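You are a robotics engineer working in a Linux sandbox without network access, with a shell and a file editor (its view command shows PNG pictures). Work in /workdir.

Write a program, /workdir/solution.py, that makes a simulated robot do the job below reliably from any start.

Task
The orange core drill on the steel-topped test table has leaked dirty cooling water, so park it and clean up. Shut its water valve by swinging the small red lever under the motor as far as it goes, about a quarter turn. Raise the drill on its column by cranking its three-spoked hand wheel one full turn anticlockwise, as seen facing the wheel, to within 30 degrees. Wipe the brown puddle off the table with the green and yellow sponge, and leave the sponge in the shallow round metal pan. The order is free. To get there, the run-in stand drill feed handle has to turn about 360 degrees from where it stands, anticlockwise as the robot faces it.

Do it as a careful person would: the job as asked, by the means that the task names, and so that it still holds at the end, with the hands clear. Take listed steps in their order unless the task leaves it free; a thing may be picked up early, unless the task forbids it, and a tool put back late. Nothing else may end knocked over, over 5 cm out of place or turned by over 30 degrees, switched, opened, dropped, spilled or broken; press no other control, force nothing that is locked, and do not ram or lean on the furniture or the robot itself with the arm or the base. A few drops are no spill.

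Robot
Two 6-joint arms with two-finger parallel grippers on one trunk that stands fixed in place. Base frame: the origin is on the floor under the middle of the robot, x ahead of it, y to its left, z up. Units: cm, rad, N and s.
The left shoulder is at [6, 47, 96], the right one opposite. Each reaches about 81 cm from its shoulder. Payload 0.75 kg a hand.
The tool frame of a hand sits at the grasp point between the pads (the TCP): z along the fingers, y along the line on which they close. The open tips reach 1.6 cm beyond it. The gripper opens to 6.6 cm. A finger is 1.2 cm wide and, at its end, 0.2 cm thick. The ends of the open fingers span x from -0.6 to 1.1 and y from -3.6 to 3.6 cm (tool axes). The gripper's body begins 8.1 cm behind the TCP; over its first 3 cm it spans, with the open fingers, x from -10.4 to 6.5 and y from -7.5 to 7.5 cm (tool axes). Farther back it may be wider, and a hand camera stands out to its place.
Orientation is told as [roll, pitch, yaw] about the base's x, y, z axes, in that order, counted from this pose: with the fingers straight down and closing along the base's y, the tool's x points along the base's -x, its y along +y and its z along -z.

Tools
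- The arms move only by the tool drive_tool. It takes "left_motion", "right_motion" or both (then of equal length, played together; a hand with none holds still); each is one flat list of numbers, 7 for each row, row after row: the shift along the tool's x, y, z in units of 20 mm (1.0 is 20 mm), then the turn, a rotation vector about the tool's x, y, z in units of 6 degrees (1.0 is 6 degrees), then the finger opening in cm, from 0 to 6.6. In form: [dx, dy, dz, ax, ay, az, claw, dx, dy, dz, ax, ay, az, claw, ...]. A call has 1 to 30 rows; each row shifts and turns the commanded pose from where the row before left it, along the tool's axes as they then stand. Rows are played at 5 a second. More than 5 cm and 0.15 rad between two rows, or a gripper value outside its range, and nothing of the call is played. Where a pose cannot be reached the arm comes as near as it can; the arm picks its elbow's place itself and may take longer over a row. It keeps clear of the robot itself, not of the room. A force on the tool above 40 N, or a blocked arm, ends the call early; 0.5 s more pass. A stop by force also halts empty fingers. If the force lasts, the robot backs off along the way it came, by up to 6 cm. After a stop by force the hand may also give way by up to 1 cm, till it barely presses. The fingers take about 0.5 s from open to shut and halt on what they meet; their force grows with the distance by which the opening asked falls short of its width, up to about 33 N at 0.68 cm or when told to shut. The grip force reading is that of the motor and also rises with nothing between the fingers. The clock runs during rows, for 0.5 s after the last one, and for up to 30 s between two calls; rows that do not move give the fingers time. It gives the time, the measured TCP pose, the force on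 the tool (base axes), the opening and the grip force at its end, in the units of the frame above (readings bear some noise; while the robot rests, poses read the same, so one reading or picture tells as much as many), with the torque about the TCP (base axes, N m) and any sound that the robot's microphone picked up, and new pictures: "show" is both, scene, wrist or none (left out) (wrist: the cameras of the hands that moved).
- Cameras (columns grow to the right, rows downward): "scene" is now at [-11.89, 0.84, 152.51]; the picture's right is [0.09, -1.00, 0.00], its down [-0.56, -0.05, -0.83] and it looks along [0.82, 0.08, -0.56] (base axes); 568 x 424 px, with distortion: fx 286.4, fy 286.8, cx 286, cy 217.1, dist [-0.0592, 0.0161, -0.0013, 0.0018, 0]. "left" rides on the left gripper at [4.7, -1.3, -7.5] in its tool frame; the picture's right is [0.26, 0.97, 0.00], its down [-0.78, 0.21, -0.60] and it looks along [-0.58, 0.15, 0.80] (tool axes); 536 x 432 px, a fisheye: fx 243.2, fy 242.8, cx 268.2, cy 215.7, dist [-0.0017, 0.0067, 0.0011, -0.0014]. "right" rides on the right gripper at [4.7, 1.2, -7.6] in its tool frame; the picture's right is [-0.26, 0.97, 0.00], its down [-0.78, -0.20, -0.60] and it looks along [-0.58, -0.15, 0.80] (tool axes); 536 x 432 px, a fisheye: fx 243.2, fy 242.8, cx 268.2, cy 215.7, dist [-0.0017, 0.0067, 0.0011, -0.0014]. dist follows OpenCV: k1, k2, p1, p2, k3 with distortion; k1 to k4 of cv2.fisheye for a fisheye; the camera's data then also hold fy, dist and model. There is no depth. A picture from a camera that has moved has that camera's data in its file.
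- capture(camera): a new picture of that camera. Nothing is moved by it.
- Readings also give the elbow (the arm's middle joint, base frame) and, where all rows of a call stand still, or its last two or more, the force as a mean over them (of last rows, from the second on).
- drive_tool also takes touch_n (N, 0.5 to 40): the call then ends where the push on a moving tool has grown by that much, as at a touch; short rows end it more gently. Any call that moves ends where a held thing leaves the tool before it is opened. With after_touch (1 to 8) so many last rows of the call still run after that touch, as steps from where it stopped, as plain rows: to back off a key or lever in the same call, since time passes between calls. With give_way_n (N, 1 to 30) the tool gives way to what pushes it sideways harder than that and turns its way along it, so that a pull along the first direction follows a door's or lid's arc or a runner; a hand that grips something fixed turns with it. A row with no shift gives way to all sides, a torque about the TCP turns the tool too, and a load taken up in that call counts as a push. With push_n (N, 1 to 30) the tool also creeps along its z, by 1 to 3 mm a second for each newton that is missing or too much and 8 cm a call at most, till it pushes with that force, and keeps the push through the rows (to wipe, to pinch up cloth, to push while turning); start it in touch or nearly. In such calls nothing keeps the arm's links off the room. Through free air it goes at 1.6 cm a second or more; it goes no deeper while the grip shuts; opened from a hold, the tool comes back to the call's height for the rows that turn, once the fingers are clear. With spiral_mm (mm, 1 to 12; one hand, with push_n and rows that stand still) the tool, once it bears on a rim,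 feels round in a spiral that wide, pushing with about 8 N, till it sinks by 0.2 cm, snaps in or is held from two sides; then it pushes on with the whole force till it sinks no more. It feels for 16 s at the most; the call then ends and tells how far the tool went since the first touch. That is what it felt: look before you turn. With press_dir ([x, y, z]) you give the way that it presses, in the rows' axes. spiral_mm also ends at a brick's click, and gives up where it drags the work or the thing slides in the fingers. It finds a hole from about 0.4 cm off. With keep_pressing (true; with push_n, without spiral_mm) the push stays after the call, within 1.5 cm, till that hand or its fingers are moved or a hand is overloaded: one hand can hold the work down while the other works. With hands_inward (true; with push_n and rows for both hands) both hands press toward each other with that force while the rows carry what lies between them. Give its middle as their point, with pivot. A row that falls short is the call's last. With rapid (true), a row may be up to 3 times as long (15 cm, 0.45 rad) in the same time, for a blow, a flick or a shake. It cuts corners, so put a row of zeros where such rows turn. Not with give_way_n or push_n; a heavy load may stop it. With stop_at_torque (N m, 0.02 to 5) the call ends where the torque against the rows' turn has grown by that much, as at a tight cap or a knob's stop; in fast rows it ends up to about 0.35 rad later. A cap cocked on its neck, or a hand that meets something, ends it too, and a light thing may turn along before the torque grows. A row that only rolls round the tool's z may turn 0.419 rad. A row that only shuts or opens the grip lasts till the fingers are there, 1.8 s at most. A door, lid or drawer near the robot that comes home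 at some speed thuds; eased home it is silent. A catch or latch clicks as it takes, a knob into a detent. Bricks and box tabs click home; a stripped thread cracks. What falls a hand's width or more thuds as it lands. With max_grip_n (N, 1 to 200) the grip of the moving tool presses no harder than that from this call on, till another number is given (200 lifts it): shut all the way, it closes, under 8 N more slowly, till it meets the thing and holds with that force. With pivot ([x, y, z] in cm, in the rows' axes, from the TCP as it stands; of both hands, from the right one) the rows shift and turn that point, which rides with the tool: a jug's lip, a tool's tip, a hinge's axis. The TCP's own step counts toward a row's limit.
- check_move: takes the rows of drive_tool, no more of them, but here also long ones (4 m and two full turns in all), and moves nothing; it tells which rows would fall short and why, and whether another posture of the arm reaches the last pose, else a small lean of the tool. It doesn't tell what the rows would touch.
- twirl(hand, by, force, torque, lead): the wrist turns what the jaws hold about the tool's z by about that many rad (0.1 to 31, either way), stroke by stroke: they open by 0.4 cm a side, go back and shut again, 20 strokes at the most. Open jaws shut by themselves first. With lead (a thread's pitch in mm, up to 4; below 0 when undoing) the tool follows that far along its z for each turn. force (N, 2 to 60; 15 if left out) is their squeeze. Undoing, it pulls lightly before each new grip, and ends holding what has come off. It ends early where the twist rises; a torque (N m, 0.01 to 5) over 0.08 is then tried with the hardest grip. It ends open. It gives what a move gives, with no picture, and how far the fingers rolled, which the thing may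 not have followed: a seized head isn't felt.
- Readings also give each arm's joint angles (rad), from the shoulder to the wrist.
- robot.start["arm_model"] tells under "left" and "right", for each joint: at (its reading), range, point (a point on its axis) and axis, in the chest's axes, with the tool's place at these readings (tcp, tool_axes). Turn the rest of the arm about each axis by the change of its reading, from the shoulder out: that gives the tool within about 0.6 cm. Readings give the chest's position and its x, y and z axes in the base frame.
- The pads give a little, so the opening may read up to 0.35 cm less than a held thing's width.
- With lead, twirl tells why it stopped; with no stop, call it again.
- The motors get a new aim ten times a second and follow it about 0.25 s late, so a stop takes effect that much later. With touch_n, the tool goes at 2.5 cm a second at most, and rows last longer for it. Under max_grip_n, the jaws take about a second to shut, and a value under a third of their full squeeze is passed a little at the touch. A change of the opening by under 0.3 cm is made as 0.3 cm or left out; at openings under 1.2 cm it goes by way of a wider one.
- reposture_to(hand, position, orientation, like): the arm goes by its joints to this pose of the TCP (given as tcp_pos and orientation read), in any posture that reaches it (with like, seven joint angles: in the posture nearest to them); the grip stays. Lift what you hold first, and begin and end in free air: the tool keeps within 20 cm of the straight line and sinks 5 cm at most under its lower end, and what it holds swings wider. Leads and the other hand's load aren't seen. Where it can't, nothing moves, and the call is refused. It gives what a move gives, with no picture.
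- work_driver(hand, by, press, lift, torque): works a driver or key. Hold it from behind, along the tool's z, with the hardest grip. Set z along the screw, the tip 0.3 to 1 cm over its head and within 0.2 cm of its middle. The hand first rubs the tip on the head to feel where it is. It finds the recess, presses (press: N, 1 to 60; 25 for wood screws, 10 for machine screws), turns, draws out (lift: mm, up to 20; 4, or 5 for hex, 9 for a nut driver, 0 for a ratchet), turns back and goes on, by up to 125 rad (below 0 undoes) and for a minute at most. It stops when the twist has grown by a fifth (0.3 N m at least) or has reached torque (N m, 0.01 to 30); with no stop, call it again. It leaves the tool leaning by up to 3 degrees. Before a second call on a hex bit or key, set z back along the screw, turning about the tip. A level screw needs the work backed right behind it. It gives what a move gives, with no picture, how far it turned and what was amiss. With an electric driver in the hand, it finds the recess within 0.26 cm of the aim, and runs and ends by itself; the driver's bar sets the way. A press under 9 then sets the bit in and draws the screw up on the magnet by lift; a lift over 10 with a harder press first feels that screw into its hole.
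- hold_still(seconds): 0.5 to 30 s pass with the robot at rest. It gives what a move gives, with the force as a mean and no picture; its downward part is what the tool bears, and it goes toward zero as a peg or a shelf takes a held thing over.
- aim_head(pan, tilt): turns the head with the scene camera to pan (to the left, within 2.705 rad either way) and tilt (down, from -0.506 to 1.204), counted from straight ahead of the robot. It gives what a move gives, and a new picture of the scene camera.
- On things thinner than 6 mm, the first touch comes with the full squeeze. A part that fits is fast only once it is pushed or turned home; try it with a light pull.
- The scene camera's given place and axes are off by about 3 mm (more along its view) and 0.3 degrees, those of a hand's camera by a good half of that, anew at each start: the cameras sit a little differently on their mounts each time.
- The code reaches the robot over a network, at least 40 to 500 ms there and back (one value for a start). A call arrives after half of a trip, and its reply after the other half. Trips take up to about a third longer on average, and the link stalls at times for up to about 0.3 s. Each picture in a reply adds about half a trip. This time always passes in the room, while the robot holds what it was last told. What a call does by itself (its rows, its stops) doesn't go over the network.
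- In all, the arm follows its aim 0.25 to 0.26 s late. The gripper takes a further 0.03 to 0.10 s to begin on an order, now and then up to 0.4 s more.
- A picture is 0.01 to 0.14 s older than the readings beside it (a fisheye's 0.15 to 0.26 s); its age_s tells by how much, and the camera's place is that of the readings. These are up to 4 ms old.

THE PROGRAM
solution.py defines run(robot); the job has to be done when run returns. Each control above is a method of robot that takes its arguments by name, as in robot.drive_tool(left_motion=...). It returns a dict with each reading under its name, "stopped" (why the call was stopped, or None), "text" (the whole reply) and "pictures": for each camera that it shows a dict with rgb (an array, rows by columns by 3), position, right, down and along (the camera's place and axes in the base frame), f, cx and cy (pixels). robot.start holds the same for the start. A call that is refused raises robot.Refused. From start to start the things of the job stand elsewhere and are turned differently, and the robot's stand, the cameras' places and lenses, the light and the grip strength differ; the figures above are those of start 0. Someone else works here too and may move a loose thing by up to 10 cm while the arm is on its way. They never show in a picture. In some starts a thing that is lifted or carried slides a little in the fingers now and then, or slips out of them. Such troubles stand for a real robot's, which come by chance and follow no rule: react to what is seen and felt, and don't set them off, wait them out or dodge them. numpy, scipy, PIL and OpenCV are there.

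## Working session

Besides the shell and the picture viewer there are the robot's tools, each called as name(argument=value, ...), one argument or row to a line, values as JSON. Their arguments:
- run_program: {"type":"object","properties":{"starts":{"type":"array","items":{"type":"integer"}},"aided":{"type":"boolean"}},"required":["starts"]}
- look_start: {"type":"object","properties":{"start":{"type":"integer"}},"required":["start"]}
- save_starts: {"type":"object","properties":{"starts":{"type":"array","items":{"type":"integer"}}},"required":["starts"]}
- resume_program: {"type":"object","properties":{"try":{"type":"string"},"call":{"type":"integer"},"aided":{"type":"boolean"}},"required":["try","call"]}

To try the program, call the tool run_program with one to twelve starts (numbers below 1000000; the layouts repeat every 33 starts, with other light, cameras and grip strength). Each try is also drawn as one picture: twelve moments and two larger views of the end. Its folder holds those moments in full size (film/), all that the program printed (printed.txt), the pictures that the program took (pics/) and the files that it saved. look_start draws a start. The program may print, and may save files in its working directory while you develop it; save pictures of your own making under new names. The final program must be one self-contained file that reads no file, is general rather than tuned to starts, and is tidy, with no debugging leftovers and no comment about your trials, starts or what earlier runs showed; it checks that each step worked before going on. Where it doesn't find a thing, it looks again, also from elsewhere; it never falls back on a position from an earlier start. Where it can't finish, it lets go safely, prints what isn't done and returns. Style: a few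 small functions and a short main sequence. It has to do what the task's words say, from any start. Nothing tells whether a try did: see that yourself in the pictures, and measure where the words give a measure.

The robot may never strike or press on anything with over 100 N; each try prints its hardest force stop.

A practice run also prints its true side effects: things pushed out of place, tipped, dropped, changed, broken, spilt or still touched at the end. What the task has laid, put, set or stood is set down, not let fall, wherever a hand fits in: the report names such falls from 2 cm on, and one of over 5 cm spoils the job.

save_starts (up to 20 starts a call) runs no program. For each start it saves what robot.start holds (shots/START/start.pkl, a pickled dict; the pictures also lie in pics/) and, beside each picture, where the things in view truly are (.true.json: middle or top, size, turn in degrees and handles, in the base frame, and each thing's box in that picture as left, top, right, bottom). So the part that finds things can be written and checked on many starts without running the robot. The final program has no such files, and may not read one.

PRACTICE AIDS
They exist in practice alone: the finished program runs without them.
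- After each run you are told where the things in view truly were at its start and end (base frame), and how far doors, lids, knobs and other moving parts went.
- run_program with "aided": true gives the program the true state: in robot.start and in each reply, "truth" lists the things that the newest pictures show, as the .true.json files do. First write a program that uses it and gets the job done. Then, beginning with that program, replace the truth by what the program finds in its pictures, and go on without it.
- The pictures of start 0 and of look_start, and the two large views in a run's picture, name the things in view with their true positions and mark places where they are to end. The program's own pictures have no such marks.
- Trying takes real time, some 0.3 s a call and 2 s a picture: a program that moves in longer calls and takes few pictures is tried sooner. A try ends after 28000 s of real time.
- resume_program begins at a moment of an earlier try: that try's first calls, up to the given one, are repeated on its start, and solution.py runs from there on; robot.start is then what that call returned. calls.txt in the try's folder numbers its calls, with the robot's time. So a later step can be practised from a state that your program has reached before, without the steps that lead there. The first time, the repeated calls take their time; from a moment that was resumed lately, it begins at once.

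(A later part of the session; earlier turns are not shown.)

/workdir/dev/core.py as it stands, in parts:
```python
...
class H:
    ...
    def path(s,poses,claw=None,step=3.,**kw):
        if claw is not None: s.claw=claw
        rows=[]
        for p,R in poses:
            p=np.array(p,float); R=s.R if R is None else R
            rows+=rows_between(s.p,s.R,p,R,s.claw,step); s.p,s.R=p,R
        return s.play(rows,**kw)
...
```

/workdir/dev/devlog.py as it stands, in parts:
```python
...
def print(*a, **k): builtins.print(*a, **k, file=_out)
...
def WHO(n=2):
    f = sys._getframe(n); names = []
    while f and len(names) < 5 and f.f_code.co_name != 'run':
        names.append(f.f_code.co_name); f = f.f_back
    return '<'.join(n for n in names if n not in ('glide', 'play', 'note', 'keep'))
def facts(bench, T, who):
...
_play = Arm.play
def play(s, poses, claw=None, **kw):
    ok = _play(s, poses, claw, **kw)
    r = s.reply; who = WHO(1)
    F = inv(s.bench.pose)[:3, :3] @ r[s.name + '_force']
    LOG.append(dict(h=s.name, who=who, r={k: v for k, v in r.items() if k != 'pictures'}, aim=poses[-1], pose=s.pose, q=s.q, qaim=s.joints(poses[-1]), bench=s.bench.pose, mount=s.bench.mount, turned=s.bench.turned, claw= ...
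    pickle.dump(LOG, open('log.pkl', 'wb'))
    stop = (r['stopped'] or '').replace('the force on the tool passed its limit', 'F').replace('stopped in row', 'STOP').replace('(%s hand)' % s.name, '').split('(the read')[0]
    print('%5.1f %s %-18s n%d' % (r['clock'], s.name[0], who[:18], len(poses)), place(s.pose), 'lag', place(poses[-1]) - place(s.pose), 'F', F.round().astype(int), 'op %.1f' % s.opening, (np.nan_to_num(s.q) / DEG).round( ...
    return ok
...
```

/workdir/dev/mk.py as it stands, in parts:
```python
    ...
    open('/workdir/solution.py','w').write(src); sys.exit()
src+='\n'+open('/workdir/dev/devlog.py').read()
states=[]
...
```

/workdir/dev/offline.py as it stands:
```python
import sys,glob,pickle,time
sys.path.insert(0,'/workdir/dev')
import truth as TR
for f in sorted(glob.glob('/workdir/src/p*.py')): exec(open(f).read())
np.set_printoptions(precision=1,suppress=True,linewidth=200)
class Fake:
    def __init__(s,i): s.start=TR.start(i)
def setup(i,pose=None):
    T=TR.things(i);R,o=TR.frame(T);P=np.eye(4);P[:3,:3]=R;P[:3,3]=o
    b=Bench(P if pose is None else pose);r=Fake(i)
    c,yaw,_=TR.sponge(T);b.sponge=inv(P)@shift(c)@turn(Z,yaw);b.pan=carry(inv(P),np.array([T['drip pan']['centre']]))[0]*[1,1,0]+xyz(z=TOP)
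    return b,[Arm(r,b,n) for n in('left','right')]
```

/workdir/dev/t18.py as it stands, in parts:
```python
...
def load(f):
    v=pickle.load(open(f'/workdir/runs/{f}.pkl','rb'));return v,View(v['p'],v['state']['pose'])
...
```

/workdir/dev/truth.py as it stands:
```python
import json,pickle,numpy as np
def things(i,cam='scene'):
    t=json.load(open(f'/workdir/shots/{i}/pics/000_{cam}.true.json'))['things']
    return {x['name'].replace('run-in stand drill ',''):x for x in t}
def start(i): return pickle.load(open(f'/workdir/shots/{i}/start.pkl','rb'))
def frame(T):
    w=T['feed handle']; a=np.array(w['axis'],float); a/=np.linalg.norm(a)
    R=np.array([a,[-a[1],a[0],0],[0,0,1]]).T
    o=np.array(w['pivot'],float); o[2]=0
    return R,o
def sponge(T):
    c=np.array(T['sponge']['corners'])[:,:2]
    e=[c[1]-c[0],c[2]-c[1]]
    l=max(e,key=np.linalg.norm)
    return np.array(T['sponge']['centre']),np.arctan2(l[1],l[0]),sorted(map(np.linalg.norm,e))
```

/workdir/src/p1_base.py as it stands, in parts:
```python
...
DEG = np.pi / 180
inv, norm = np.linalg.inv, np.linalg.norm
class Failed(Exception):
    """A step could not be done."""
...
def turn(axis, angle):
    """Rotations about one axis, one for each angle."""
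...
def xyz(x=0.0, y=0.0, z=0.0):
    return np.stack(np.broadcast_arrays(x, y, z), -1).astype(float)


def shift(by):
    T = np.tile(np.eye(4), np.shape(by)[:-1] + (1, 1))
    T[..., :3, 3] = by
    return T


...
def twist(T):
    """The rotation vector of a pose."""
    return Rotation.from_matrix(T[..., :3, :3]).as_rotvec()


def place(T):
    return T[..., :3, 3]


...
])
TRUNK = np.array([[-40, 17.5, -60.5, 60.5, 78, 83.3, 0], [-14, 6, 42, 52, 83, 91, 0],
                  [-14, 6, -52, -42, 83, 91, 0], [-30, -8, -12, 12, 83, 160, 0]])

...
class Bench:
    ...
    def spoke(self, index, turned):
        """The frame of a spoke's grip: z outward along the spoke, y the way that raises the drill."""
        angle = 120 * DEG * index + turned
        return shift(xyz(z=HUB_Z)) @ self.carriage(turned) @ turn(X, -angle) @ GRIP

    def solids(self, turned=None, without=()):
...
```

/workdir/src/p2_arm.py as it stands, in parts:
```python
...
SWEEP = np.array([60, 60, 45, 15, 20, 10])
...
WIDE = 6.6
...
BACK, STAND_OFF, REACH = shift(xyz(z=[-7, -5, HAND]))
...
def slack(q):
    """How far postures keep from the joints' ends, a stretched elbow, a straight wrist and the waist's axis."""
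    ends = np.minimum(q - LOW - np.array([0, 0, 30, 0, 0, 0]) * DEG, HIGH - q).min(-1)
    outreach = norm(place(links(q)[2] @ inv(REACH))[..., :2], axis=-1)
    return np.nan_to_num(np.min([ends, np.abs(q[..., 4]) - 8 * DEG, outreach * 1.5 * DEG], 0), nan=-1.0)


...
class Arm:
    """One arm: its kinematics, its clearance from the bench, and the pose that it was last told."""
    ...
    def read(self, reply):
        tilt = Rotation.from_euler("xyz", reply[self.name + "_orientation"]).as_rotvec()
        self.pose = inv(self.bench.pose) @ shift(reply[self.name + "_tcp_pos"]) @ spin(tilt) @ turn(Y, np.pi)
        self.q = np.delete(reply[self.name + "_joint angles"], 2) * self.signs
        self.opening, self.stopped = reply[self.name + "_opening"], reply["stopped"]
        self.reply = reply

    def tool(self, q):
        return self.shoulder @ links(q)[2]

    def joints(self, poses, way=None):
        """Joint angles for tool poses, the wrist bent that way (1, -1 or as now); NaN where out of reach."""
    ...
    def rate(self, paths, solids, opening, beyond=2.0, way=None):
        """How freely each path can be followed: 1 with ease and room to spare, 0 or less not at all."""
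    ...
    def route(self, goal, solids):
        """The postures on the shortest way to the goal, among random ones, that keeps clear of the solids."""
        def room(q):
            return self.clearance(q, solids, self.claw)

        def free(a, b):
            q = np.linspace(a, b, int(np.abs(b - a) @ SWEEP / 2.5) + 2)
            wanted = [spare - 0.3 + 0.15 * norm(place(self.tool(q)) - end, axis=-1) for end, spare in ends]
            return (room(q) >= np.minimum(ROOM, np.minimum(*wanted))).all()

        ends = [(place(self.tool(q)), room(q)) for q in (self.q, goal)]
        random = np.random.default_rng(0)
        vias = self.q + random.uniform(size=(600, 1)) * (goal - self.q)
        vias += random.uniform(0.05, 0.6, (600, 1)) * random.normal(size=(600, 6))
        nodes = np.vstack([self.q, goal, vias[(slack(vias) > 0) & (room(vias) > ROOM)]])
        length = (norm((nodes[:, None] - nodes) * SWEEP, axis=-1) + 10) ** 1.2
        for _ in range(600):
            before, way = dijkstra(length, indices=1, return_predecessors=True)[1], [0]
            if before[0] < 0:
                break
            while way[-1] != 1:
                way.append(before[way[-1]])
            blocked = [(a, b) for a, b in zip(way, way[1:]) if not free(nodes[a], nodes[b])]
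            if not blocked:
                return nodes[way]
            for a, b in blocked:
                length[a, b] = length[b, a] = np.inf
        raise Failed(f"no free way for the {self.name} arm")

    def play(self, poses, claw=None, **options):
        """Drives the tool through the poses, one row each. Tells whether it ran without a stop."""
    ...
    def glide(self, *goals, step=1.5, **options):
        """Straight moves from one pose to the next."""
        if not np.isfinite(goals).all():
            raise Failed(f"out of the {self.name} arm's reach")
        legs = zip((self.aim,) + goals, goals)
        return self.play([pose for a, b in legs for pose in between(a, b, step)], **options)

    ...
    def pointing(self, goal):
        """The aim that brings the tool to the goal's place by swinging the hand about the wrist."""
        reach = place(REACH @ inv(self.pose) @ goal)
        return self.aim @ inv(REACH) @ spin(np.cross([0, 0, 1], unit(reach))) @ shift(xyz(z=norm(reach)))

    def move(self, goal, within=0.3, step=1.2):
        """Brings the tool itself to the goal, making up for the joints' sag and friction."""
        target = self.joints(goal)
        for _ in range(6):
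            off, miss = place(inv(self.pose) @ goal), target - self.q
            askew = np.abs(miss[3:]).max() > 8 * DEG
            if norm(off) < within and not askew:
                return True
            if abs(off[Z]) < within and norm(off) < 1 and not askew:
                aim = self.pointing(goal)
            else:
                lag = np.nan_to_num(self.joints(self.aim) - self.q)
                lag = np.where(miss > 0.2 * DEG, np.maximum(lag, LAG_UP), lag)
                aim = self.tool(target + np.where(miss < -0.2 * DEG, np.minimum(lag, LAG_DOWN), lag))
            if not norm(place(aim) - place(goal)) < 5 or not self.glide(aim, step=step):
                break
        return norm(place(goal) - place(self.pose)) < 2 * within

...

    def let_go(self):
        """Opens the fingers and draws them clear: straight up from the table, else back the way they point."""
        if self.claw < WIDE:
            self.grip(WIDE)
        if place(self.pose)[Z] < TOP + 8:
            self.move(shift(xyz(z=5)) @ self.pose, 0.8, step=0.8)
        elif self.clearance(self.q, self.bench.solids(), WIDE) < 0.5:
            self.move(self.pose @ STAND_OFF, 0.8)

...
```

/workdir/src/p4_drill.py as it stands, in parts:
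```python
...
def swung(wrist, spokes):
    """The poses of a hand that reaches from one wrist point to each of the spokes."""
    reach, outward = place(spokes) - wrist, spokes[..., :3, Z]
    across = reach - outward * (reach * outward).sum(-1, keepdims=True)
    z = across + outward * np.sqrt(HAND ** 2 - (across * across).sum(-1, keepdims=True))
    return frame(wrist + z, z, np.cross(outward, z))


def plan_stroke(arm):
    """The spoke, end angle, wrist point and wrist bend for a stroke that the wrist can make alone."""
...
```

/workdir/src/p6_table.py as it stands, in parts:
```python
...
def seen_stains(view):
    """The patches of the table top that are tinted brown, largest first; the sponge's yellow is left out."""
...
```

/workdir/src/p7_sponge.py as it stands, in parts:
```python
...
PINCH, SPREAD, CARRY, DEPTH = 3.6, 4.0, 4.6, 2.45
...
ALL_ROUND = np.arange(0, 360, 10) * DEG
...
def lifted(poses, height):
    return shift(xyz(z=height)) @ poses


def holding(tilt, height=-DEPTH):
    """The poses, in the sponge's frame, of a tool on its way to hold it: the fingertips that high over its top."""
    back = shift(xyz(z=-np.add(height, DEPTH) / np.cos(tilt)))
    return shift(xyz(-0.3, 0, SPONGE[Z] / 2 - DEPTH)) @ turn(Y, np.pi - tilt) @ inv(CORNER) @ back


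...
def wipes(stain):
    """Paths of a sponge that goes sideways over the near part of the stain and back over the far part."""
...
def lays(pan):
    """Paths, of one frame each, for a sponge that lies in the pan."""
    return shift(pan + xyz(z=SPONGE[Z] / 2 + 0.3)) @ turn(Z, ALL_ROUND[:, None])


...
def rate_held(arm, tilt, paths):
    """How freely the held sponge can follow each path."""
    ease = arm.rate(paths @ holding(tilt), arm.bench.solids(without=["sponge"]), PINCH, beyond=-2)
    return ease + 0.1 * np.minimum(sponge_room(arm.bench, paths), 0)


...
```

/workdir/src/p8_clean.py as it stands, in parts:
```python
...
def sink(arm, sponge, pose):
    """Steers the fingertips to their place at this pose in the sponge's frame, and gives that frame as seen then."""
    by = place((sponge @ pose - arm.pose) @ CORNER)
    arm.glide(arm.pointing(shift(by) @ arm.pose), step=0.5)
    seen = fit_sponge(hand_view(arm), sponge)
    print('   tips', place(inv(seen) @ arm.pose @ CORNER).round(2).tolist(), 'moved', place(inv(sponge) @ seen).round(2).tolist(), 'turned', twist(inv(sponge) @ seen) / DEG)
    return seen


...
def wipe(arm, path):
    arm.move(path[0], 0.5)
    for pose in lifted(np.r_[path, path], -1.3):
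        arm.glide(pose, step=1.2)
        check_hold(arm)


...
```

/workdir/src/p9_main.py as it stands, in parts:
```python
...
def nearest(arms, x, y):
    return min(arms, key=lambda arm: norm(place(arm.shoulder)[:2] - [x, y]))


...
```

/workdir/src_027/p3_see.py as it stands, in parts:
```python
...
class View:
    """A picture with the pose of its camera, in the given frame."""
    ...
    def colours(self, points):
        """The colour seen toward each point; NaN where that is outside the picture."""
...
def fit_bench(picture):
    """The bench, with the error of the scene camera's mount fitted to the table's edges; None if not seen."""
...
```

```bash
cd /workdir; cat > dev/e18.py <<'EOF'
def swing(self, q):
    pose = self.tool(q); T = self.bench.pose @ pose
    orientation = Rotation.from_matrix((T @ turn(Y, -np.pi))[:3, :3]).as_euler("xyz")
    t=self.reply['clock'];q0=self.q
    try: self.read(self.robot.reposture_to(hand=self.name, position=place(T).tolist(), orientation=orientation.tolist(), like=np.insert(q * self.signs, 2, 0).tolist()))
    except self.robot.Refused as e:
        print('REFUSED',e,q0/DEG,q/DEG);return
    self.aim = self.pose if self.stopped else pose
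    print('%.1fs'%(self.reply['clock']-t),'dq',((q-q0)/DEG).round(),'left',(q-self.q)/DEG,place(pose)-place(self.pose),self.stopped,[l for l in self.reply['text'].split('\n') if not l.startswith(('left_','right_','clock','chest','head pan','truth'))])
def travel(self, goal, way=None, without=(), step=1e9):
    target = self.joints(goal, way)
    vias = self.route(target, self.bench.solids(without=without))
    print('vias',len(vias))
    for a,b in zip(vias,vias[1:]):
        for q in np.linspace(a,b,int(norm((b-a)*SWEEP)/step)+2)[1:]: swing(self,q)
    self.play([self.aim]*2)
def run(robot):
    bench=fit_bench(robot.start['pictures']['scene'])
    arms=[Arm(robot,bench,n) for n in('left','right')]
    arm=nearest(arms,-25,0)
    index, until, wrist, way = plan_stroke(arm)
    ready = swung(wrist, bench.spoke(index, bench.turned)) @ BACK
    travel(arm,ready,way)
    arm.glide(arm.aim@shift(xyz(z=-2)))
    travel(arm,arm.tool(arm.home),1,step=30)
    arm.travel(ready,way)
    travel(arm,arm.tool(arm.home),1)
EOF
python3 dev/mk.py e18.py; sed -n '99,128p' runs/028_start28/log.txt | grep -v view | cut -c1-170;  sed -n '144,173p;438,464p' runs/028_start28/log.txt | grep -E "tips|FAIL|sink<take<use_spon" | cut -c1-170
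```

```text
   fit 1.00
152.4 l move<take<use_spon n4 [-8.7 60.1 81. ] lag [ 0.4 -0.8 -1.3] F [3 2 4] op 6.6 [ 79  33 102 -27  73 144] sp [-9.1 55.9 73.6] 82 
153.5 l move<take<use_spon n1 [-8.5 59.9 80.9] lag [ 0.7 -0.5 -1.1] F [-4 -1  4] op 6.6 [ 79  33 102 -28  73 144] sp [-9.1 55.9 73.6] 82 
154.7 l move<take<use_spon n1 [-8.3 59.9 80.9] lag [ 0.8 -0.3 -0.9] F [-10  -7   3] op 6.6 [ 79  33 102 -28  73 144] sp [-9.1 55.9 73.6] 82 
156.4 l sink<take<use_spon n4 [-7.9 59.5 80. ] lag [ 0.4 -0.6 -1.3] F [2 3 5] op 6.6 [ 78  33 103 -29  70 145] sp [-9.1 55.9 73.6] 82 
   fit 1.00
   tips [-3.89, 0.5, 4.14] moved [0.06, -0.11, -0.13] turned [-0.2 -0.4  0.2]
158.8 l sink<take<use_spon n5 [-8.4 58.5 78.6] lag [ 0.2 -0.7 -1.4] F [3 3 5] op 6.6 [ 77  34 105 -30  68 145] sp [-9.1 55.9 73.6] 82 
   fit 1.00
   tips [-2.73, 0.13, 2.77] moved [-0.05, 0.01, -0.04] turned [ 0.1 -0.1 -0. ]
160.7 l sink<take<use_spon n2 [-8.7 58.1 77.7] lag [ 0.3 -0.8 -1.3] F [3 3 4] op 6.6 [ 76  35 105 -30  66 146] sp [-9.1 55.9 73.6] 82 
   fit 1.00
   tips [-2.34, -0.11, 1.91] moved [-0.01, 0.0, -0.04] turned [-0.1  0.   0.1]
162.3 l sink<take<use_spon n1 [-8.8 58.  77.7] lag [ 0.4 -0.7 -1.2] F [3 3 4] op 6.6 [ 76  35 105 -30  66 146] sp [-9.1 55.9 73.6] 82 
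   fit 1.00
   tips [-2.22, -0.16, 1.84] moved [-0.01, 0.0, 0.01] turned [ 0.1 -0.1 -0. ]
164.0 l sink<take<use_spon n1 [-8.7 57.9 77.7] lag [ 0.5 -0.6 -1.1] F [-4 -1  5] op 6.6 [ 76  35 105 -30  66 146] sp [-9.1 55.9 73.6] 82 
   fit 1.00
   tips [-2.15, -0.06, 1.84] moved [0.02, -0.0, -0.01] turned [ 0.1 -0.   0.1]
166.2 l sink<take<use_spon n4 [-8.5 57.  76.3] lag [ 0.2 -0.8 -1.2] F [3 3 5] op 6.6 [ 75  37 106 -32  63 147] sp [-9.  55.5 73.8] 84 
   fit 0.90
   tips [-1.66, 0.16, 0.31] moved [0.32, 0.19, 0.12] turned [4.4 0.3 2. ]
   FAILED a finger caught on the sponge's edge
169.5 l move<let_go<clean_ n9 [-8.8 56.7 82.2] lag [ 0.8 -0.3  0.1] F [11  5 -9] op 6.6 [ 75  28 108 -30  70 144] sp [-8.9 55.1 73.6] 87 
195.0 l sink<take<use_spon n4 [-8.1 59.  80. ] lag [ 0.4 -0.7 -1.3] F [3 3 5] op 6.6 [ 79  31 107 -33  66 142] sp [-8.9 55.1 73.6] 87 
      view 24 left hand_view<sink<take<use_sponge<clean_up sp [-8.9 55.1 73.6] 87
   tips [-4.03, 0.52, 4.07] moved [0.03, -0.04, -0.15] turned [ 0.1 -0.4 -0. ]
197.4 l sink<take<use_spon n5 [-8.6 57.8 78.5] lag [ 0.3 -0.8 -1.3] F [2 4 6] op 6.6 [ 77  33 108 -33  64 143] sp [-8.9 55.1 73.6] 87 
      view 25 left hand_view<sink<take<use_sponge<clean_up sp [-8.9 55.1 73.6] 87
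   tips [-2.71, 0.0, 2.63] moved [-0.02, 0.01, -0.08] turned [ 0.1 -0.2  0.2]
199.3 l sink<take<use_spon n2 [-8.8 57.2 77.9] lag [ 0.4 -0.7 -1.4] F [3 3 5] op 6.6 [ 77  33 109 -34  63 143] sp [-8.9 55.1 73.6] 87 
      view 26 left hand_view<sink<take<use_sponge<clean_up sp [-8.9 55.1 73.6] 87
   tips [-2.2, -0.1, 2.15] moved [0.0, -0.04, -0.08] turned [-0.1 -0.1 -0.1]
201.0 l sink<take<use_spon n1 [-8.8 57.2 77.7] lag [ 0.6 -0.6 -1.3] F [-4 -1  6] op 6.6 [ 76  33 109 -34  63 143] sp [-8.9 55.1 73.6] 87 
      view 27 left hand_view<sink<take<use_sponge<clean_up sp [-8.9 55.1 73.6] 87
   tips [-2.11, -0.15, 1.92] moved [-0.02, 0.03, -0.02] turned [-0.1  0.  -0. ]
202.7 l sink<take<use_spon n1 [-8.6 57.3 77.5] lag [ 0.5 -0.5 -1.1] F [4 3 2] op 6.6 [ 76  34 109 -34  62 143] sp [-8.9 55.1 73.6] 87 
      view 28 left hand_view<sink<take<use_sponge<clean_up sp [-8.9 55.1 73.6] 87
   tips [-2.22, 0.03, 1.65] moved [-0.02, 0.03, 0.09] turned [ 0.2 -0.   0. ]
204.9 l sink<take<use_spon n4 [-8.5 56.4 76.5] lag [ 0.3 -0.8 -1.4] F [3 3 7] op 6.6 [ 75  34 110 -36  59 144] sp [-8.8 54.8 73.8] 90 
      view 29 left hand_view<sink<take<use_sponge<clean_up sp [-8.8 54.8 73.8] 90
   tips [-1.78, 0.1, 0.5] moved [0.42, 0.17, 0.12] turned [4.6 0.1 2. ]
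   FAILED a finger caught on the sponge's edge
436.7 l sink<take<use_spon n20 [-13.7  41.8  78.1] lag [-5.3  3.6 -1.1] F [3 1 6] op 6.6 [ 42  25 119 -17  56 124] sp [-13.6  40.6  73.6] 65 
      view 62 left hand_view<sink<take<use_sponge<clean_up sp [-13.6  40.6  73.6] 65
   tips [-1.67, -1.09, 2.36] moved [-0.61, 0.19, 0.46] turned [ 4.9 -2.6  1.7]
439.0 l sink<take<use_spon n4 [-13.2  41.3  78. ] lag [-4.8  3.5 -0.8] F [-4 -2  2] op 6.6 [ 42  25 119 -19  55 125] sp [-13.6  40.6  73.6] 65 
      view 63 left hand_view<sink<take<use_sponge<clean_up sp [-13.6  40.6  73.6] 65
   tips [-1.37, -0.46, 2.26] moved [0.01, 0.01, -0.02] turned [ 0.3 -0.   0. ]
440.9 l sink<take<use_spon n2 [-12.7  41.2  77.9] lag [-5.   3.4 -1. ] F [ 1 -1  5] op 6.6 [ 42  25 119 -19  54 125] sp [-13.6  40.6  73.6] 65 
      view 64 left hand_view<sink<take<use_sponge<clean_up sp [-13.6  40.6  73.6] 65
   tips [-1.45, 0.17, 2.14] moved [0.04, 0.01, -0.01] turned [-0.2 -0.1 -0.1]
442.6 l sink<take<use_spon n1 [-12.6  41.1  77.8] lag [-5.3  3.4 -1.1] F [4 1 3] op 6.6 [ 42  25 119 -20  53 125] sp [-13.6  40.6  73.6] 65 
      view 65 left hand_view<sink<take<use_sponge<clean_up sp [-13.6  40.6  73.6] 65
   tips [-1.45, 0.3, 2.02] moved [0.03, -0.03, 0.02] turned [-0.2 -0.1 -0.1]
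444.4 l sink<take<use_spon n1 [-12.9  41.   77.7] lag [-5.3  3.5 -1.1] F [1 0 2] op 6.6 [ 42  25 120 -19  53 125] sp [-13.6  40.6  73.6] 65 
      view 66 left hand_view<sink<take<use_sponge<clean_up sp [-13.6  40.6  73.6] 65
   tips [-1.26, 0.05, 1.97] moved [-0.02, -0.03, -0.01] turned [ 0.4 -0.1  0.2]
446.7 l sink<take<use_spon n4 [-13.   40.6  76.2] lag [-5.6  3.6 -1.2] F [6 1 8] op 6.6 [ 41  27 120 -21  50 126] sp [-13.4  40.4  73.9] 63 
      view 67 left hand_view<sink<take<use_sponge<clean_up sp [-13.4  40.4  73.9] 63
   tips [-1.0, -0.02, 0.3] moved [0.2, 0.15, 0.14] turned [-8.1  0.3 -1.5]
   FAILED a finger caught on the sponge's edge
```

run_program(
  starts=[20,28],
  aided=true,
)

```text
start 20: the program ran to its end; ended at 42 s after 16 calls; force stops 1, the hardest at 40 N; side effects: sponge was laid on the spill, not wiped over it; picture: runs/029_start20/film.png
truly, at the start (base frame, cm): run-in stand drill water valve middle [78.3, -32.5, 92.1], turned to 80.0 degrees (shut 0.0, open 80.0); run-in stand drill feed handle middle [71.2, -24.2, 108.5], turned to 0.1 degrees (shut 0.0, open 360.0); sponge middle [73.8, 27.7, 73.6]; drip pan middle [56.5, 28.0, 73.5], turned -90.0 degrees
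truly, at the end (base frame, cm): run-in stand drill water valve middle [78.3, -32.5, 92.3], turned to 80.0 degrees (shut 0.0, open 80.0); run-in stand drill feed handle middle [71.2, -24.2, 108.7], turned to -6.2 degrees (shut 0.0, open 360.0); sponge middle [73.8, 27.7, 73.6]; drip pan middle [56.5, 28.0, 73.5], turned -90.0 degrees; run-in stand drill switch middle [80.3, -26.2, 123.4], turned to -25.0 degrees (shut -25.0, open 25.0); run-in stand drill carriage middle [80.0, -31.3, 110.7], slid to 0.15 (shut 0.0, open 26.0); run-in stand drill carriage lock middle [80.0, -13.4, 109.2], turned to 0.0 degrees (shut 0.0, open 180.0); run-in stand drill spindle middle [80.0, -38.0, 88.2], turned to 0.0 degrees (shut 0.0, open 360.0)
truly, parts that move: run-in stand drill water valve turns from 0 (shut) to 80 (open) degrees: 80 at the start, 80 to 80 on the way, 80 at the end; run-in stand drill feed handle turns from 0 (shut) to 360 (open) degrees: 0.1 at the start, -6.2 to 0.1 on the way, -6.2 at the end; run-in stand drill carriage slides from 0 (shut) to 260 (open) mm: -0 at the start, -0 to 1.5 on the way, 1.5 at the end; run-in stand drill switch turns from -25 (shut) to 25 (open) degrees: -25 at the start, -25 to -25 on the way, -25 at the end; run-in stand drill carriage lock turns from 0 (shut) to 180 (open) degrees: 0 at the start, 0 to 0 on the way, 0 at the end; run-in stand drill spindle turns from 0 (shut) to 360 (open) degrees: 0 at the start, 0 to 0 on the way, 0 at the end

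start 28: the program ran to its end; ended at 29 s after 12 calls; force stops 0; side effects: sponge was laid on the spill, not wiped over it; picture: runs/029_start28/film.png
truly, at the start (base frame, cm): run-in stand drill water valve middle [74.9, 35.9, 92.1], turned to 80.0 degrees (shut 0.0, open 80.0); run-in stand drill feed handle middle [63.9, 36.8, 108.5], turned to 0.1 degrees (shut 0.0, open 360.0); sponge middle [24.1, 76.2, 73.6]; drip pan middle [16.6, 63.3, 73.5], turned -45.0 degrees; run-in stand drill carriage lock middle [62.5, 50.6, 109.0], turned to 0.0 degrees (shut 0.0, open 180.0); run-in stand drill plug middle [53.6, 66.3, 86.0], turned -45.0 degrees; run-in stand drill switch middle [71.7, 41.8, 123.3], turned to -25.0 degrees (shut -25.0, open 25.0)
truly, at the end (base frame, cm): run-in stand drill water valve middle [74.9, 35.9, 92.1], turned to 80.0 degrees (shut 0.0, open 80.0); run-in stand drill feed handle middle [63.9, 36.8, 108.5], turned to 0.1 degrees (shut 0.0, open 360.0); sponge middle [24.1, 76.2, 73.6]; drip pan middle [16.6, 63.3, 73.5], turned -45.0 degrees; run-in stand drill carriage lock middle [62.5, 50.6, 109.0], turned to 0.0 degrees (shut 0.0, open 180.0); run-in stand drill plug middle [53.6, 66.3, 86.0], turned -45.0 degrees; run-in stand drill switch middle [71.7, 41.8, 123.3], turned to -25.0 degrees (shut -25.0, open 25.0)
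truly, parts that move: run-in stand drill water valve turns from 0 (shut) to 80 (open) degrees: 80 at the start, 80 to 80 on the way, 80 at the end; run-in stand drill feed handle turns from 0 (shut) to 360 (open) degrees: 0.1 at the start, 0.1 to 0.1 on the way, 0.1 at the end; run-in stand drill carriage lock turns from 0 (shut) to 180 (open) degrees: 0 at the start, 0 to 0 on the way, 0 at the end; run-in stand drill switch turns from -25 (shut) to 25 (open) degrees: -25 at the start, -25 to -25 on the way, -25 at the end; run-in stand drill carriage slides from 0 (shut) to 260 (open) mm: -0 at the start, -0 to -0 on the way, -0 at the end; run-in stand drill spindle turns from 0 (shut) to 360 (open) degrees: 0 at the start, 0 to 0 on the way, 0 at the end; run-in stand volts dial turns from 0 (shut) to 180 (open) degrees: 0 at the start, 0 to 0 on the way, 0 at the end
```

```bash
cd /workdir; cut -c1-330 runs/029_start20/log.txt runs/029_start28/log.txt
```

```text
vias 4
4.5s dq [ 17.  20.  -5.  36. -52.  14.] left [ 0.2 -0.1 -0.7  0.3 -0.4  0.3] [0.2 0.2 0.7] None []
2.9s dq [ 19.  22. -10.  77. -97.  -0.] left [ 0.2 -0.5 -0.6 -0.2 -0.4 -0.1] [0.  0.1 0.9] None []
1.7s dq [ -4.  12. -17.   3. -34.   3.] left [-0.  -0.3 -0.9 -0.2 -0.6 -0.1] [ 0.1 -0.2  0.8] None []
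 10.4 r travel             n2 [-16.2  -7.7 103.9] lag [ 0.1 -0.2  0.8] F [-14 -10  -2] op 6.6 [ 31  36  61 117 -73  16] sp [-6.2 51.8 73.6] -1 
 11.7 r                    n2 [-17.2  -6.5 103.8] lag [-0.3 -0.1  1.8] F [16  8  3] op 6.6 [ 33  36  61 117 -74  16] sp [-6.2 51.8 73.6] -1 
vias 4
4.5s dq [ 3. -5.  3. -6.  2. -5.] left [ 0.2 -2.8  0.2 -0.6  0.2 -0.2] [-0.4 -0.1  2.9] None []
1.9s dq [-12. -17.   5. -24.  40.   6.] left [-0.1 -2.7  0.2 -0.7  0.1  0.3] [-1.2 -0.6  2.8] None []
1.8s dq [-12. -17.   5. -24.  40.   6.] left [-0.2 -2.4  0.2  0.1  0.5 -0.3] [-1.5 -0.4  2.1] None []
2.0s dq [ -6. -13.   8. -32.  51. -12.] left [-0.2 -2.   0.2  0.   0.1 -0.3] [-0.9 -0.2  1.4] None []
2.1s dq [ -6. -12.   8. -32.  50. -12.] left [-0.2 -1.4  0.2 -0.1  0.3 -0.2] [-0.6 -0.1  0.5] None []
 25.2 r travel             n2 [-49.2 -22.9 115.3] lag [-0.5 -0.1  0.5] F [13  1  8] op 6.6 [  0 -18  91   0 109   0] sp [-6.2 51.8 73.6] -1 
 33.9 r travel             n29 [-16.2  -7.6 103.7] lag [ 0.  -0.3  1. ] F [-19 -11  -3] op 6.6 [ 32  36  61 117 -72  16] sp [-6.2 51.8 73.6] -1 
vias 4
3.6s dq [ 3. -5.  3. -6.  2. -5.] left [ 0.1 -3.1  0.6 -0.7  0.5 -0.1] [-0.4 -0.2  2.9] None []
REFUSED it found no way there; nothing moved [ 34.9  34.1  63.2 111.6 -70.5  11. ] [10.9  1.6 74.4 63.9  9.8 22.5]
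3.0s dq [ -35.  -53.   28. -111.  179.  -11.] left [-20.4 -35.1  16.5 -70.4 114.   -8.3] [-36.2 -20.7  -8. ] stopped (right hand): the force on the tool passed its limit at 40 N (the readings are from after the stop); the commanded pose is now the measured one ['stops so far: 1, the hardest at 40 N', 'stopped (right hand): the f
 41.8 r travel             n2 [-13.2  -2.5 123.5] lag [-0.4  0.2  0.4] F [-12  -5   2] op 6.6 [21 17 74 72 -7  8] sp [-6.2 51.8 73.6] -1 
vias 3
4.8s dq [-31.  21.   7.  51. -55.  32.] left [-0.2 -0.2  0.1  0.4 -0.4  0.1] [-0.1 -0.2  0.2] None []
1.5s dq [  3.  20. -15.  12. -23.   2.] left [ 0.2 -0.4 -0.9  0.  -0.6  0.3] [ 0.2 -0.3  1. ] None []
  7.6 l travel             n2 [-16.3  -7.7 103.7] lag [ 0.2 -0.1  1. ] F [-6 15 -2] op 6.6 [-28  23  83  62  31  35] sp [-9.1 55.9 73.6] 82 
  8.9 l                    n2 [-17.3  -7.  103. ] lag [-0.1  0.4  2.7] F [  7 -19  -1] op 6.6 [-29  22  86  62  32  34] sp [-9.1 55.9 73.6] 82 
vias 3
2.7s dq [ -3. -12.  10. -11.  26. -12.] left [-0.2 -2.4  0.  -0.4  0.4 -0. ] [-0.2  0.4  1.8] None []
1.5s dq [ 16. -17.  -2. -26.  26. -11.] left [ 0.1 -1.8 -0.8 -0.   0.4 -0.4] [-0.   0.3  1.5] None []
1.7s dq [ 16. -16.  -3. -26.  26. -11.] left [ 0.3 -1.3 -1.  -0.5  0.5 -0.1] [-0.3  0.3  1. ] None []
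 16.0 l travel             n2 [-25.3  30.8 114.8] lag [-0.2  0.3  0.9] F [ 1 -3 -7] op 6.6 [  0 -18  92   0 108   0] sp [-9.1 55.9 73.6] 82 
 22.6 l travel             n18 [-16.6  -7.5 103.5] lag [ 0.4 -0.4  1.2] F [-6 16  0] op 6.6 [-28  22  84  62  32  34] sp [-9.1 55.9 73.6] 82 
vias 3
2.9s dq [ -5. -16.   4. -22.   8. -10.] left [-0.2 -2.5  0.2 -0.3 -0.  -0.2] [-0.3  0.6  2.1] None []
2.4s dq [ 34. -28.   3. -41.  70. -24.] left [ 0.3 -1.3  0.  -0.3  0.3 -0.4] [-0.3  0.4  0.5] None []
 29.2 l travel             n2 [-25.3  30.7 115.3] lag [-0.3  0.4  0.5] F [ 6 -9  7] op 6.6 [  0 -18  91   0 109   0] sp [-9.1 55.9 73.6] 82 
```

```bash
cd /workdir; cat > dev/ed.py <<'EOF'
def sub(f,a,b,n=1):
    f='/workdir/src/'+f;s=open(f).read(); assert s.count(a)>=1,(f,a); open(f,'w').write(s.replace(a,b) if n==0 else s.replace(a,b,n))
def span(f,a,b,new):
    f='/workdir/src/'+f;s=open(f).read(); i=s.index(a); j=s.index(b,i) if b else len(s); open(f,'w').write(s[:i]+new+s[j:])
EOF
python3 - <<'EOF'
import sys;sys.path.insert(0,'/workdir/dev')
from ed import *
span('p2_arm.py','    def travel','    def let_go','''    def swing(self, q):
        """Goes by the joints to a posture nearby. Tells whether it got there."""
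        goal = self.bench.pose @ self.tool(q) @ turn(Y, -np.pi)
        self.read(self.robot.reposture_to(hand=self.name, position=place(goal).tolist(),
                                          orientation=Rotation.from_matrix(goal[:3, :3]).as_euler("xyz").tolist(),
                                          like=np.insert(q * self.signs, 2, 0).tolist()))
        self.aim = self.pose if self.stopped else self.tool(q)
        return not self.stopped and np.abs(self.q - q).max() < 15 * DEG

    def travel(self, goal, way=None):
        """Goes through free air to a pose."""
        target = self.joints(goal, way)
        if not slack(target) > -5 * DEG:
            raise Failed(f"out of the {self.name} arm's reach")
        for stride in (30, 22, 15, 10):
            vias, stops = self.route(target, self.bench.solids()), []
            for a, b in zip(vias, vias[1:]):
                leg = np.linspace(a, b, int(norm((b - a) * SWEEP) / stride) + 2)[1:-1]
                stops += [*leg[np.abs(leg[:, 4]) > 15 * DEG], b]
            with suppress(self.robot.Refused):
                if all(map(self.swing, stops)):
                    return
        raise Failed(f"the {self.name} arm did not get where it was sent")

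''')
sub('p2_arm.py','vias[(slack(vias) > 0)','vias[(slack(vias) > 7 * DEG)')
sub('p2_arm.py','''        self.opening, self.stopped = reply[self.name + "_opening"], reply["stopped"]
        self.reply = reply
''','''        self.opening, self.reply = reply[self.name + "_opening"], reply
        self.stopped = reply["stopped"] or ("out of reach" if "out of reach" in reply["text"] else None)
''')
sub('p2_arm.py','''            if not norm(place(aim) - place(goal)) < 5 or not self.glide(aim, step=step):
''','''            if not norm(place(aim) - place(goal)) < 5 or not (self.glide(aim, step=step) or "held" in self.stopped):
''')
sub('p1_base.py','''TRUNK = np.array([[-40, 17.5, -60.5, 60.5, 78, 83.3, 0], [-14, 6, 42, 52, 83, 91, 0],
                  [-14, 6, -52, -42, 83, 91, 0], [-30, -8, -12, 12, 83, 160, 0]])''','''TRUNK = np.array([[-40, 17.5, -60.5, 60.5, 78, 83.3, 1], [-14, 6, 42, 52, 83, 91, 1],
                  [-14, 6, -52, -42, 83, 91, 1], [-30, -8, -12, 12, 83, 160, 1]])''')
sub('p8_clean.py','''    arm.glide(arm.pointing(shift(by) @ arm.pose), step=0.5)
''','''    by -= arm.pose[:3, Z] * min(by @ arm.pose[:3, Z], 0)  # drawing back would bring the joints' backlash into play
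    arm.glide(arm.pointing(shift(by) @ arm.pose), step=0.5)
''')
sub('p8_clean.py','''        arm.glide(pose, step=1.2)
''','''        if not arm.glide(pose, step=1.2):
            arm.glide(pose, step=1.2)
''')
s=open('/workdir/dev/devlog.py').read()
s=s.replace('''def play(s, poses, claw=None, **kw):
    ok = _play(s, poses, claw, **kw)
    r = s.reply; who = WHO(1)''','''_swing = Arm.swing
def swing(s, q):
    try: ok = _swing(s, q)
    except s.robot.Refused as e:
        print('   REFUSED', e, s.q / DEG, q / DEG); raise
    return note(s, [s.tool(q)], ok)
Arm.swing = swing
def play(s, poses, claw=None, **kw):
    return note(s, poses, _play(s, poses, claw, **kw))
def note(s, poses, ok):
    r = s.reply; who = WHO(1)''').replace("stop = (r['stopped'] or '')","stop = (s.stopped or '').replace('out of reach','STOP short')").replace("len(names) < 5","len(names) < 6").replace("'note', 'keep'","'note', 'keep', 'swing'")
open('/workdir/dev/devlog.py','w').write(s)
EOF
cat > dev/t34.py <<'EOF'
exec(open('/workdir/dev/offline.py').read())
B=pickle.load(open('/workdir/dev/benches.pkl','rb'))
for i in map(int,sys.argv[1:]):
    b,arms=setup(i);arm=nearest(arms,-15,50)
    v=View(TR.start(i)['pictures']['scene'],*B[i]);b.puddle=seen_stains(v)[0]
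    print(i,'sponge',place(b.sponge),twist(b.sponge)[2]/DEG,'pan',b.pan,'shoulder',place(arm.shoulder))
    print('yaw     ',' '.join('%3d'%(a/DEG/10+.5) for a in ALL_ROUND))
    f=lambda w:' '.join('  .' if x<=0 else '%3d'%(100*x) for x in w)
    for tilt in np.arange(5,36,10)*DEG:
        L=lays(b.pan);L=np.concatenate([lifted(L,CARRY),L],1)
        print('%2.0f lay  '%(tilt/DEG),f(rate_held(arm,tilt,L)))
        print('   wipe ',f(rate_held(arm,tilt,wipes(b.puddle))))
        P=shift(place(b.sponge))@turn(Z,ALL_ROUND[:,None])@holding(tilt,[6,2,-DEPTH])
        print('   pick ',f(arm.rate(P,b.solids(without=['sponge']),WIDE,beyond=-2)))
        print('   q5lay',' '.join('%3d'%np.nan_to_num(x/DEG/10) for x in arm.joints(L[:,1]@holding(tilt))[:,5]))
EOF
python3 dev/t34.py 28
```

```text
28 sponge [-9.1 56.  73.6] -98.13010235415601 pan [-23.5  52.2  72. ] shoulder [-42.5  48.2  96. ]
yaw        0   1   2   3   4   5   6   7   8   9  10  11  12  13  14  15  16  17  18  19  20  21  22  23  24  25  26  27  28  29  30  31  32  33  34  35
 5 lay     .   .   .   .   .   .   .   .   .   .   .   .   .   .   .   .   .   .   .   .   .   .   .   .   .   .   .   .   .   .   .   .   .   .   .   .
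   wipe   28  24  26  27  30  34  41  46  52  55  59  47  40  51  26   .   .   .   4  30  39  29   0  10   4  21  35  37  31  28  24  23  24  27  31  31
   pick    .   .   .   .  39  44  30  28  38  41  39  44  56  76  76  61  52  47  22   .   3  35  53  37  29  34  39  42  48  61  82  48  13   .   .   .
   q5lay   2   0  -1  -3  -4  -6  -7  -8  -9 -10 -11 -12 -12 -13 -14 -15 -15 -16 -17 -17  17  16  16  15  14  13  13  12  11  10   9   8   7   6   5   3
15 lay     .   .   .   .   .   .   .   .   .   .   .   .   .   .   .   .   .   .   .   .   .   .   .   .   .   .   .   .   .   .   .   .   .   .   .   .
   wipe    .   .   5  15  27  39  51  66  79  89  77  53  49  36  13   .   .   .   .  17  34  29  24   4   .   .   1  36  30  20   9   .   .   .   .   .
   pick    7   2   4  11  23  34  40  25  21  28  20   6   0   3   .   .   .   .   .   .   .  21  12   3   0   6  20  42  66  98  88  74  58  42  28  17
   q5lay  17  17 -17 -16 -16 -15 -14 -14 -14 -14 -14 -14 -15 -15 -15 -16 -16 -17 -17 -17  17  17  16  16  15  15  15  14  14  14  14  14  14  15  16  16
25 lay     .   .   .   .   .   .   .   .   .   .   .   .   .   .   .   .   .   7   .   .   .   3  14  22  22  24   .   .   .   .   .   .   .   .   .   .
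   wipe    1   4   .   5  31  53  68 100  99  87  61  26  13  18   .   .   .   .   .  11  25  27  23  11   .   .   .   .   .   .   5  10   .   .   .   .
   pick    .   .   .   8  25  41  54  32  13   0   0   .   .   .   .   .   .   .   .   .   .   .   .   .   .   .  19  61 100  95  87  87  70  52  35  19
   q5lay -17 -17  17  17  17  17 -17 -17 -16 -16 -16 -15 -16 -16 -16 -16 -16 -17 -17 -17  17  17  17  16  16  16  16  15  15  16  16  16  17 -17 -17 -17
35 lay     .   .   .   .   .   .   .   .   .   .   .   .   .   .   .   .  11   3   .   .   .   .   9  17  24  29  27   .   .   .   .   .   .   .   .   .
   wipe    .   .   .   .  14  38  55  67  68  63  47   3   .   .   .   .   .   .   .   .   .   .   .   7   .   .   .   .   .   .   .   .   .   .   .   .
   pick    6   .   .  14  39  69  78  48  14   .   .   .   .   .   .   .   .   .   .   .   .   .   .   .   .   .  48  89 100  94  76  71  76  80  56  29
   q5lay -16 -17  16  16  15  16  17  17 -17 -17 -16 -16 -16 -16 -16 -16 -17 -17 -17 -17  17  17  17  17  16  16  16  16  16  16  17  17 -17 -16 -16 -15
```

```bash
cd /workdir; python3 - <<'EOF'
import sys;sys.path.insert(0,'/workdir/dev')
from offline import *
from PIL import Image
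s=TR.start(28)
a=s['pictures']['scene']['rgb'];b=s['pictures']['left']['rgb']
v=pickle.load(open('/workdir/runs/027_start28/view_043.pkl','rb'))
P=v['state']['pose']@v['pose'];print(place(P),v['truth'].get('sponge',{}).get('centre'),v['truth'].get('drip pan',{}).get('centre'))
ims=[cv2.resize(a[212:,:284],(568,424),interpolation=cv2.INTER_CUBIC),b[:424],v['p']['rgb'][:424]]
Image.fromarray(np.hstack(ims)).save('/workdir/pics/m.png')
EOF
ls runs/028_start28/film | head -20
```

```text
[18.7 62.7 80.2] [18.7, 63.6, 79.2] [16.6, 63.3, 73.5]
00_0s.png
01_40s.png
02_105s.png
03_159s.png
04_218s.png
05_297s.png
06_407s.png
07_455s.png
08_520s.png
09_588s.png
10_617s.png
11_629s.png
```

View /workdir/pics/m.png

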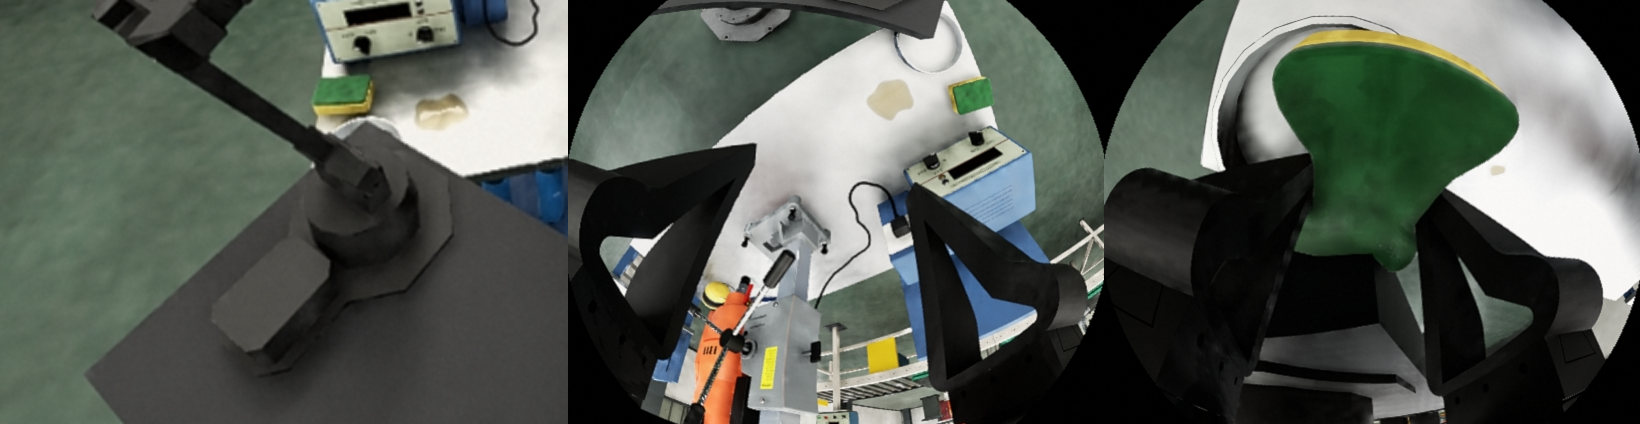

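View /workdir/runs/028_start28/film.png

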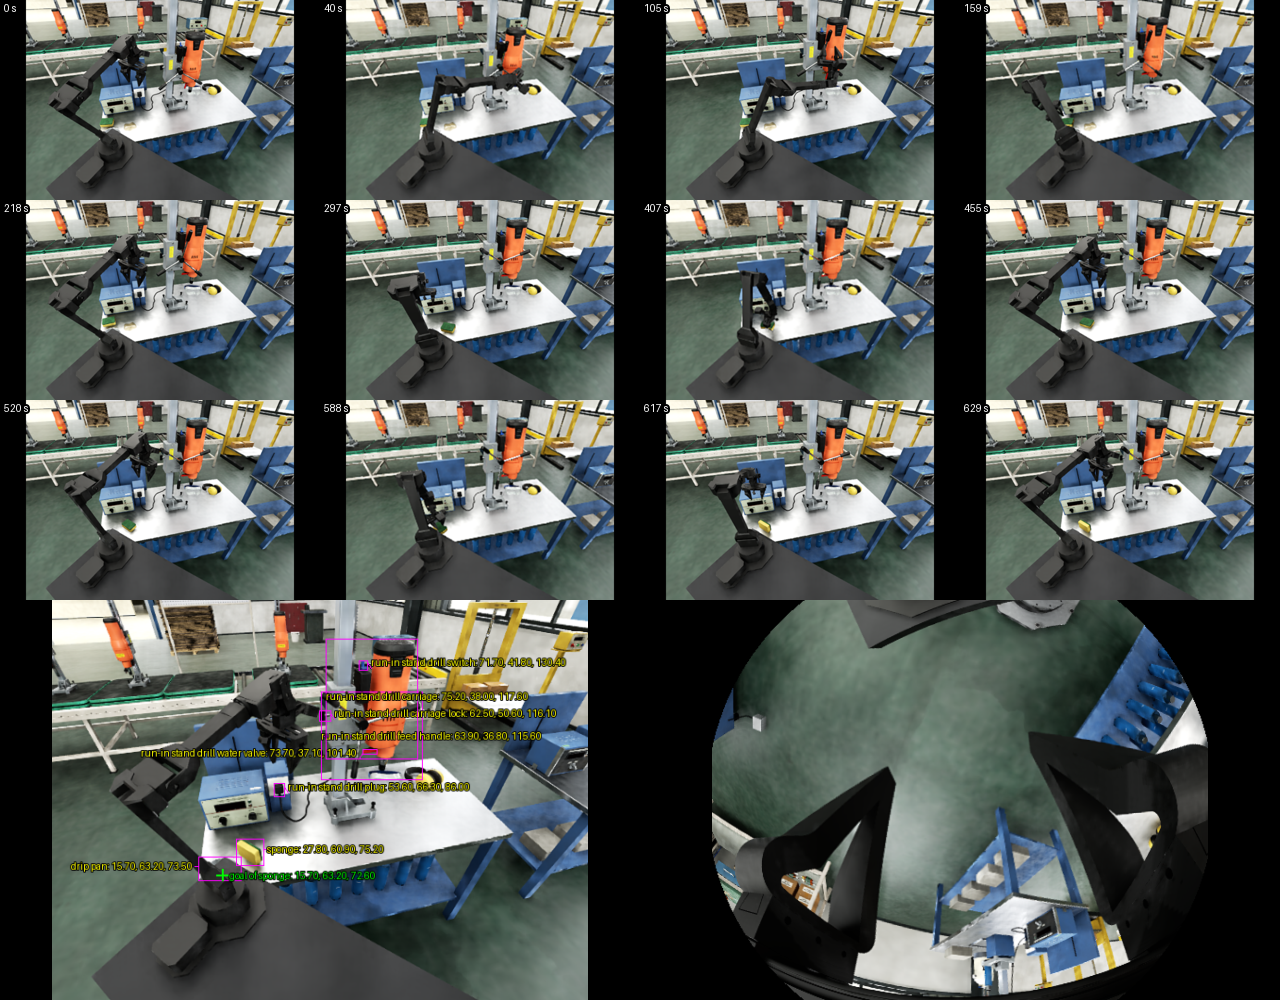

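```bash
cd /workdir; python3 - <<'EOF'
import sys;sys.path.insert(0,'/workdir/dev')
from offline import *
from PIL import Image
ims=[]
for i in (0,28):
    v=View(TR.start(i)['pictures']['left'])
    for x in (17.5,):
        P=xyz(x,*np.meshgrid(np.arange(66,40,-.04),np.arange(88,74,-.04)))
        im=np.uint8(np.clip(np.nan_to_num(v.colours(P))*1.8,0,255)).copy()
        for z in range(76,87,2):
            cv2.line(im,(0,int((88-z)/.04)),(30,int((88-z)/.04)),(255,0,0),1);cv2.putText(im,str(z),(32,int((88-z)/.04)+4),0,.4,(255,0,0))
        cv2.line(im,(int(5.5/.04),0),(int(5.5/.04),40),(255,0,0),1)
        ims.append(im)
Image.fromarray(np.hstack(ims)).save('/workdir/pics/m.png')
EOF
```

```text
(no output)
```

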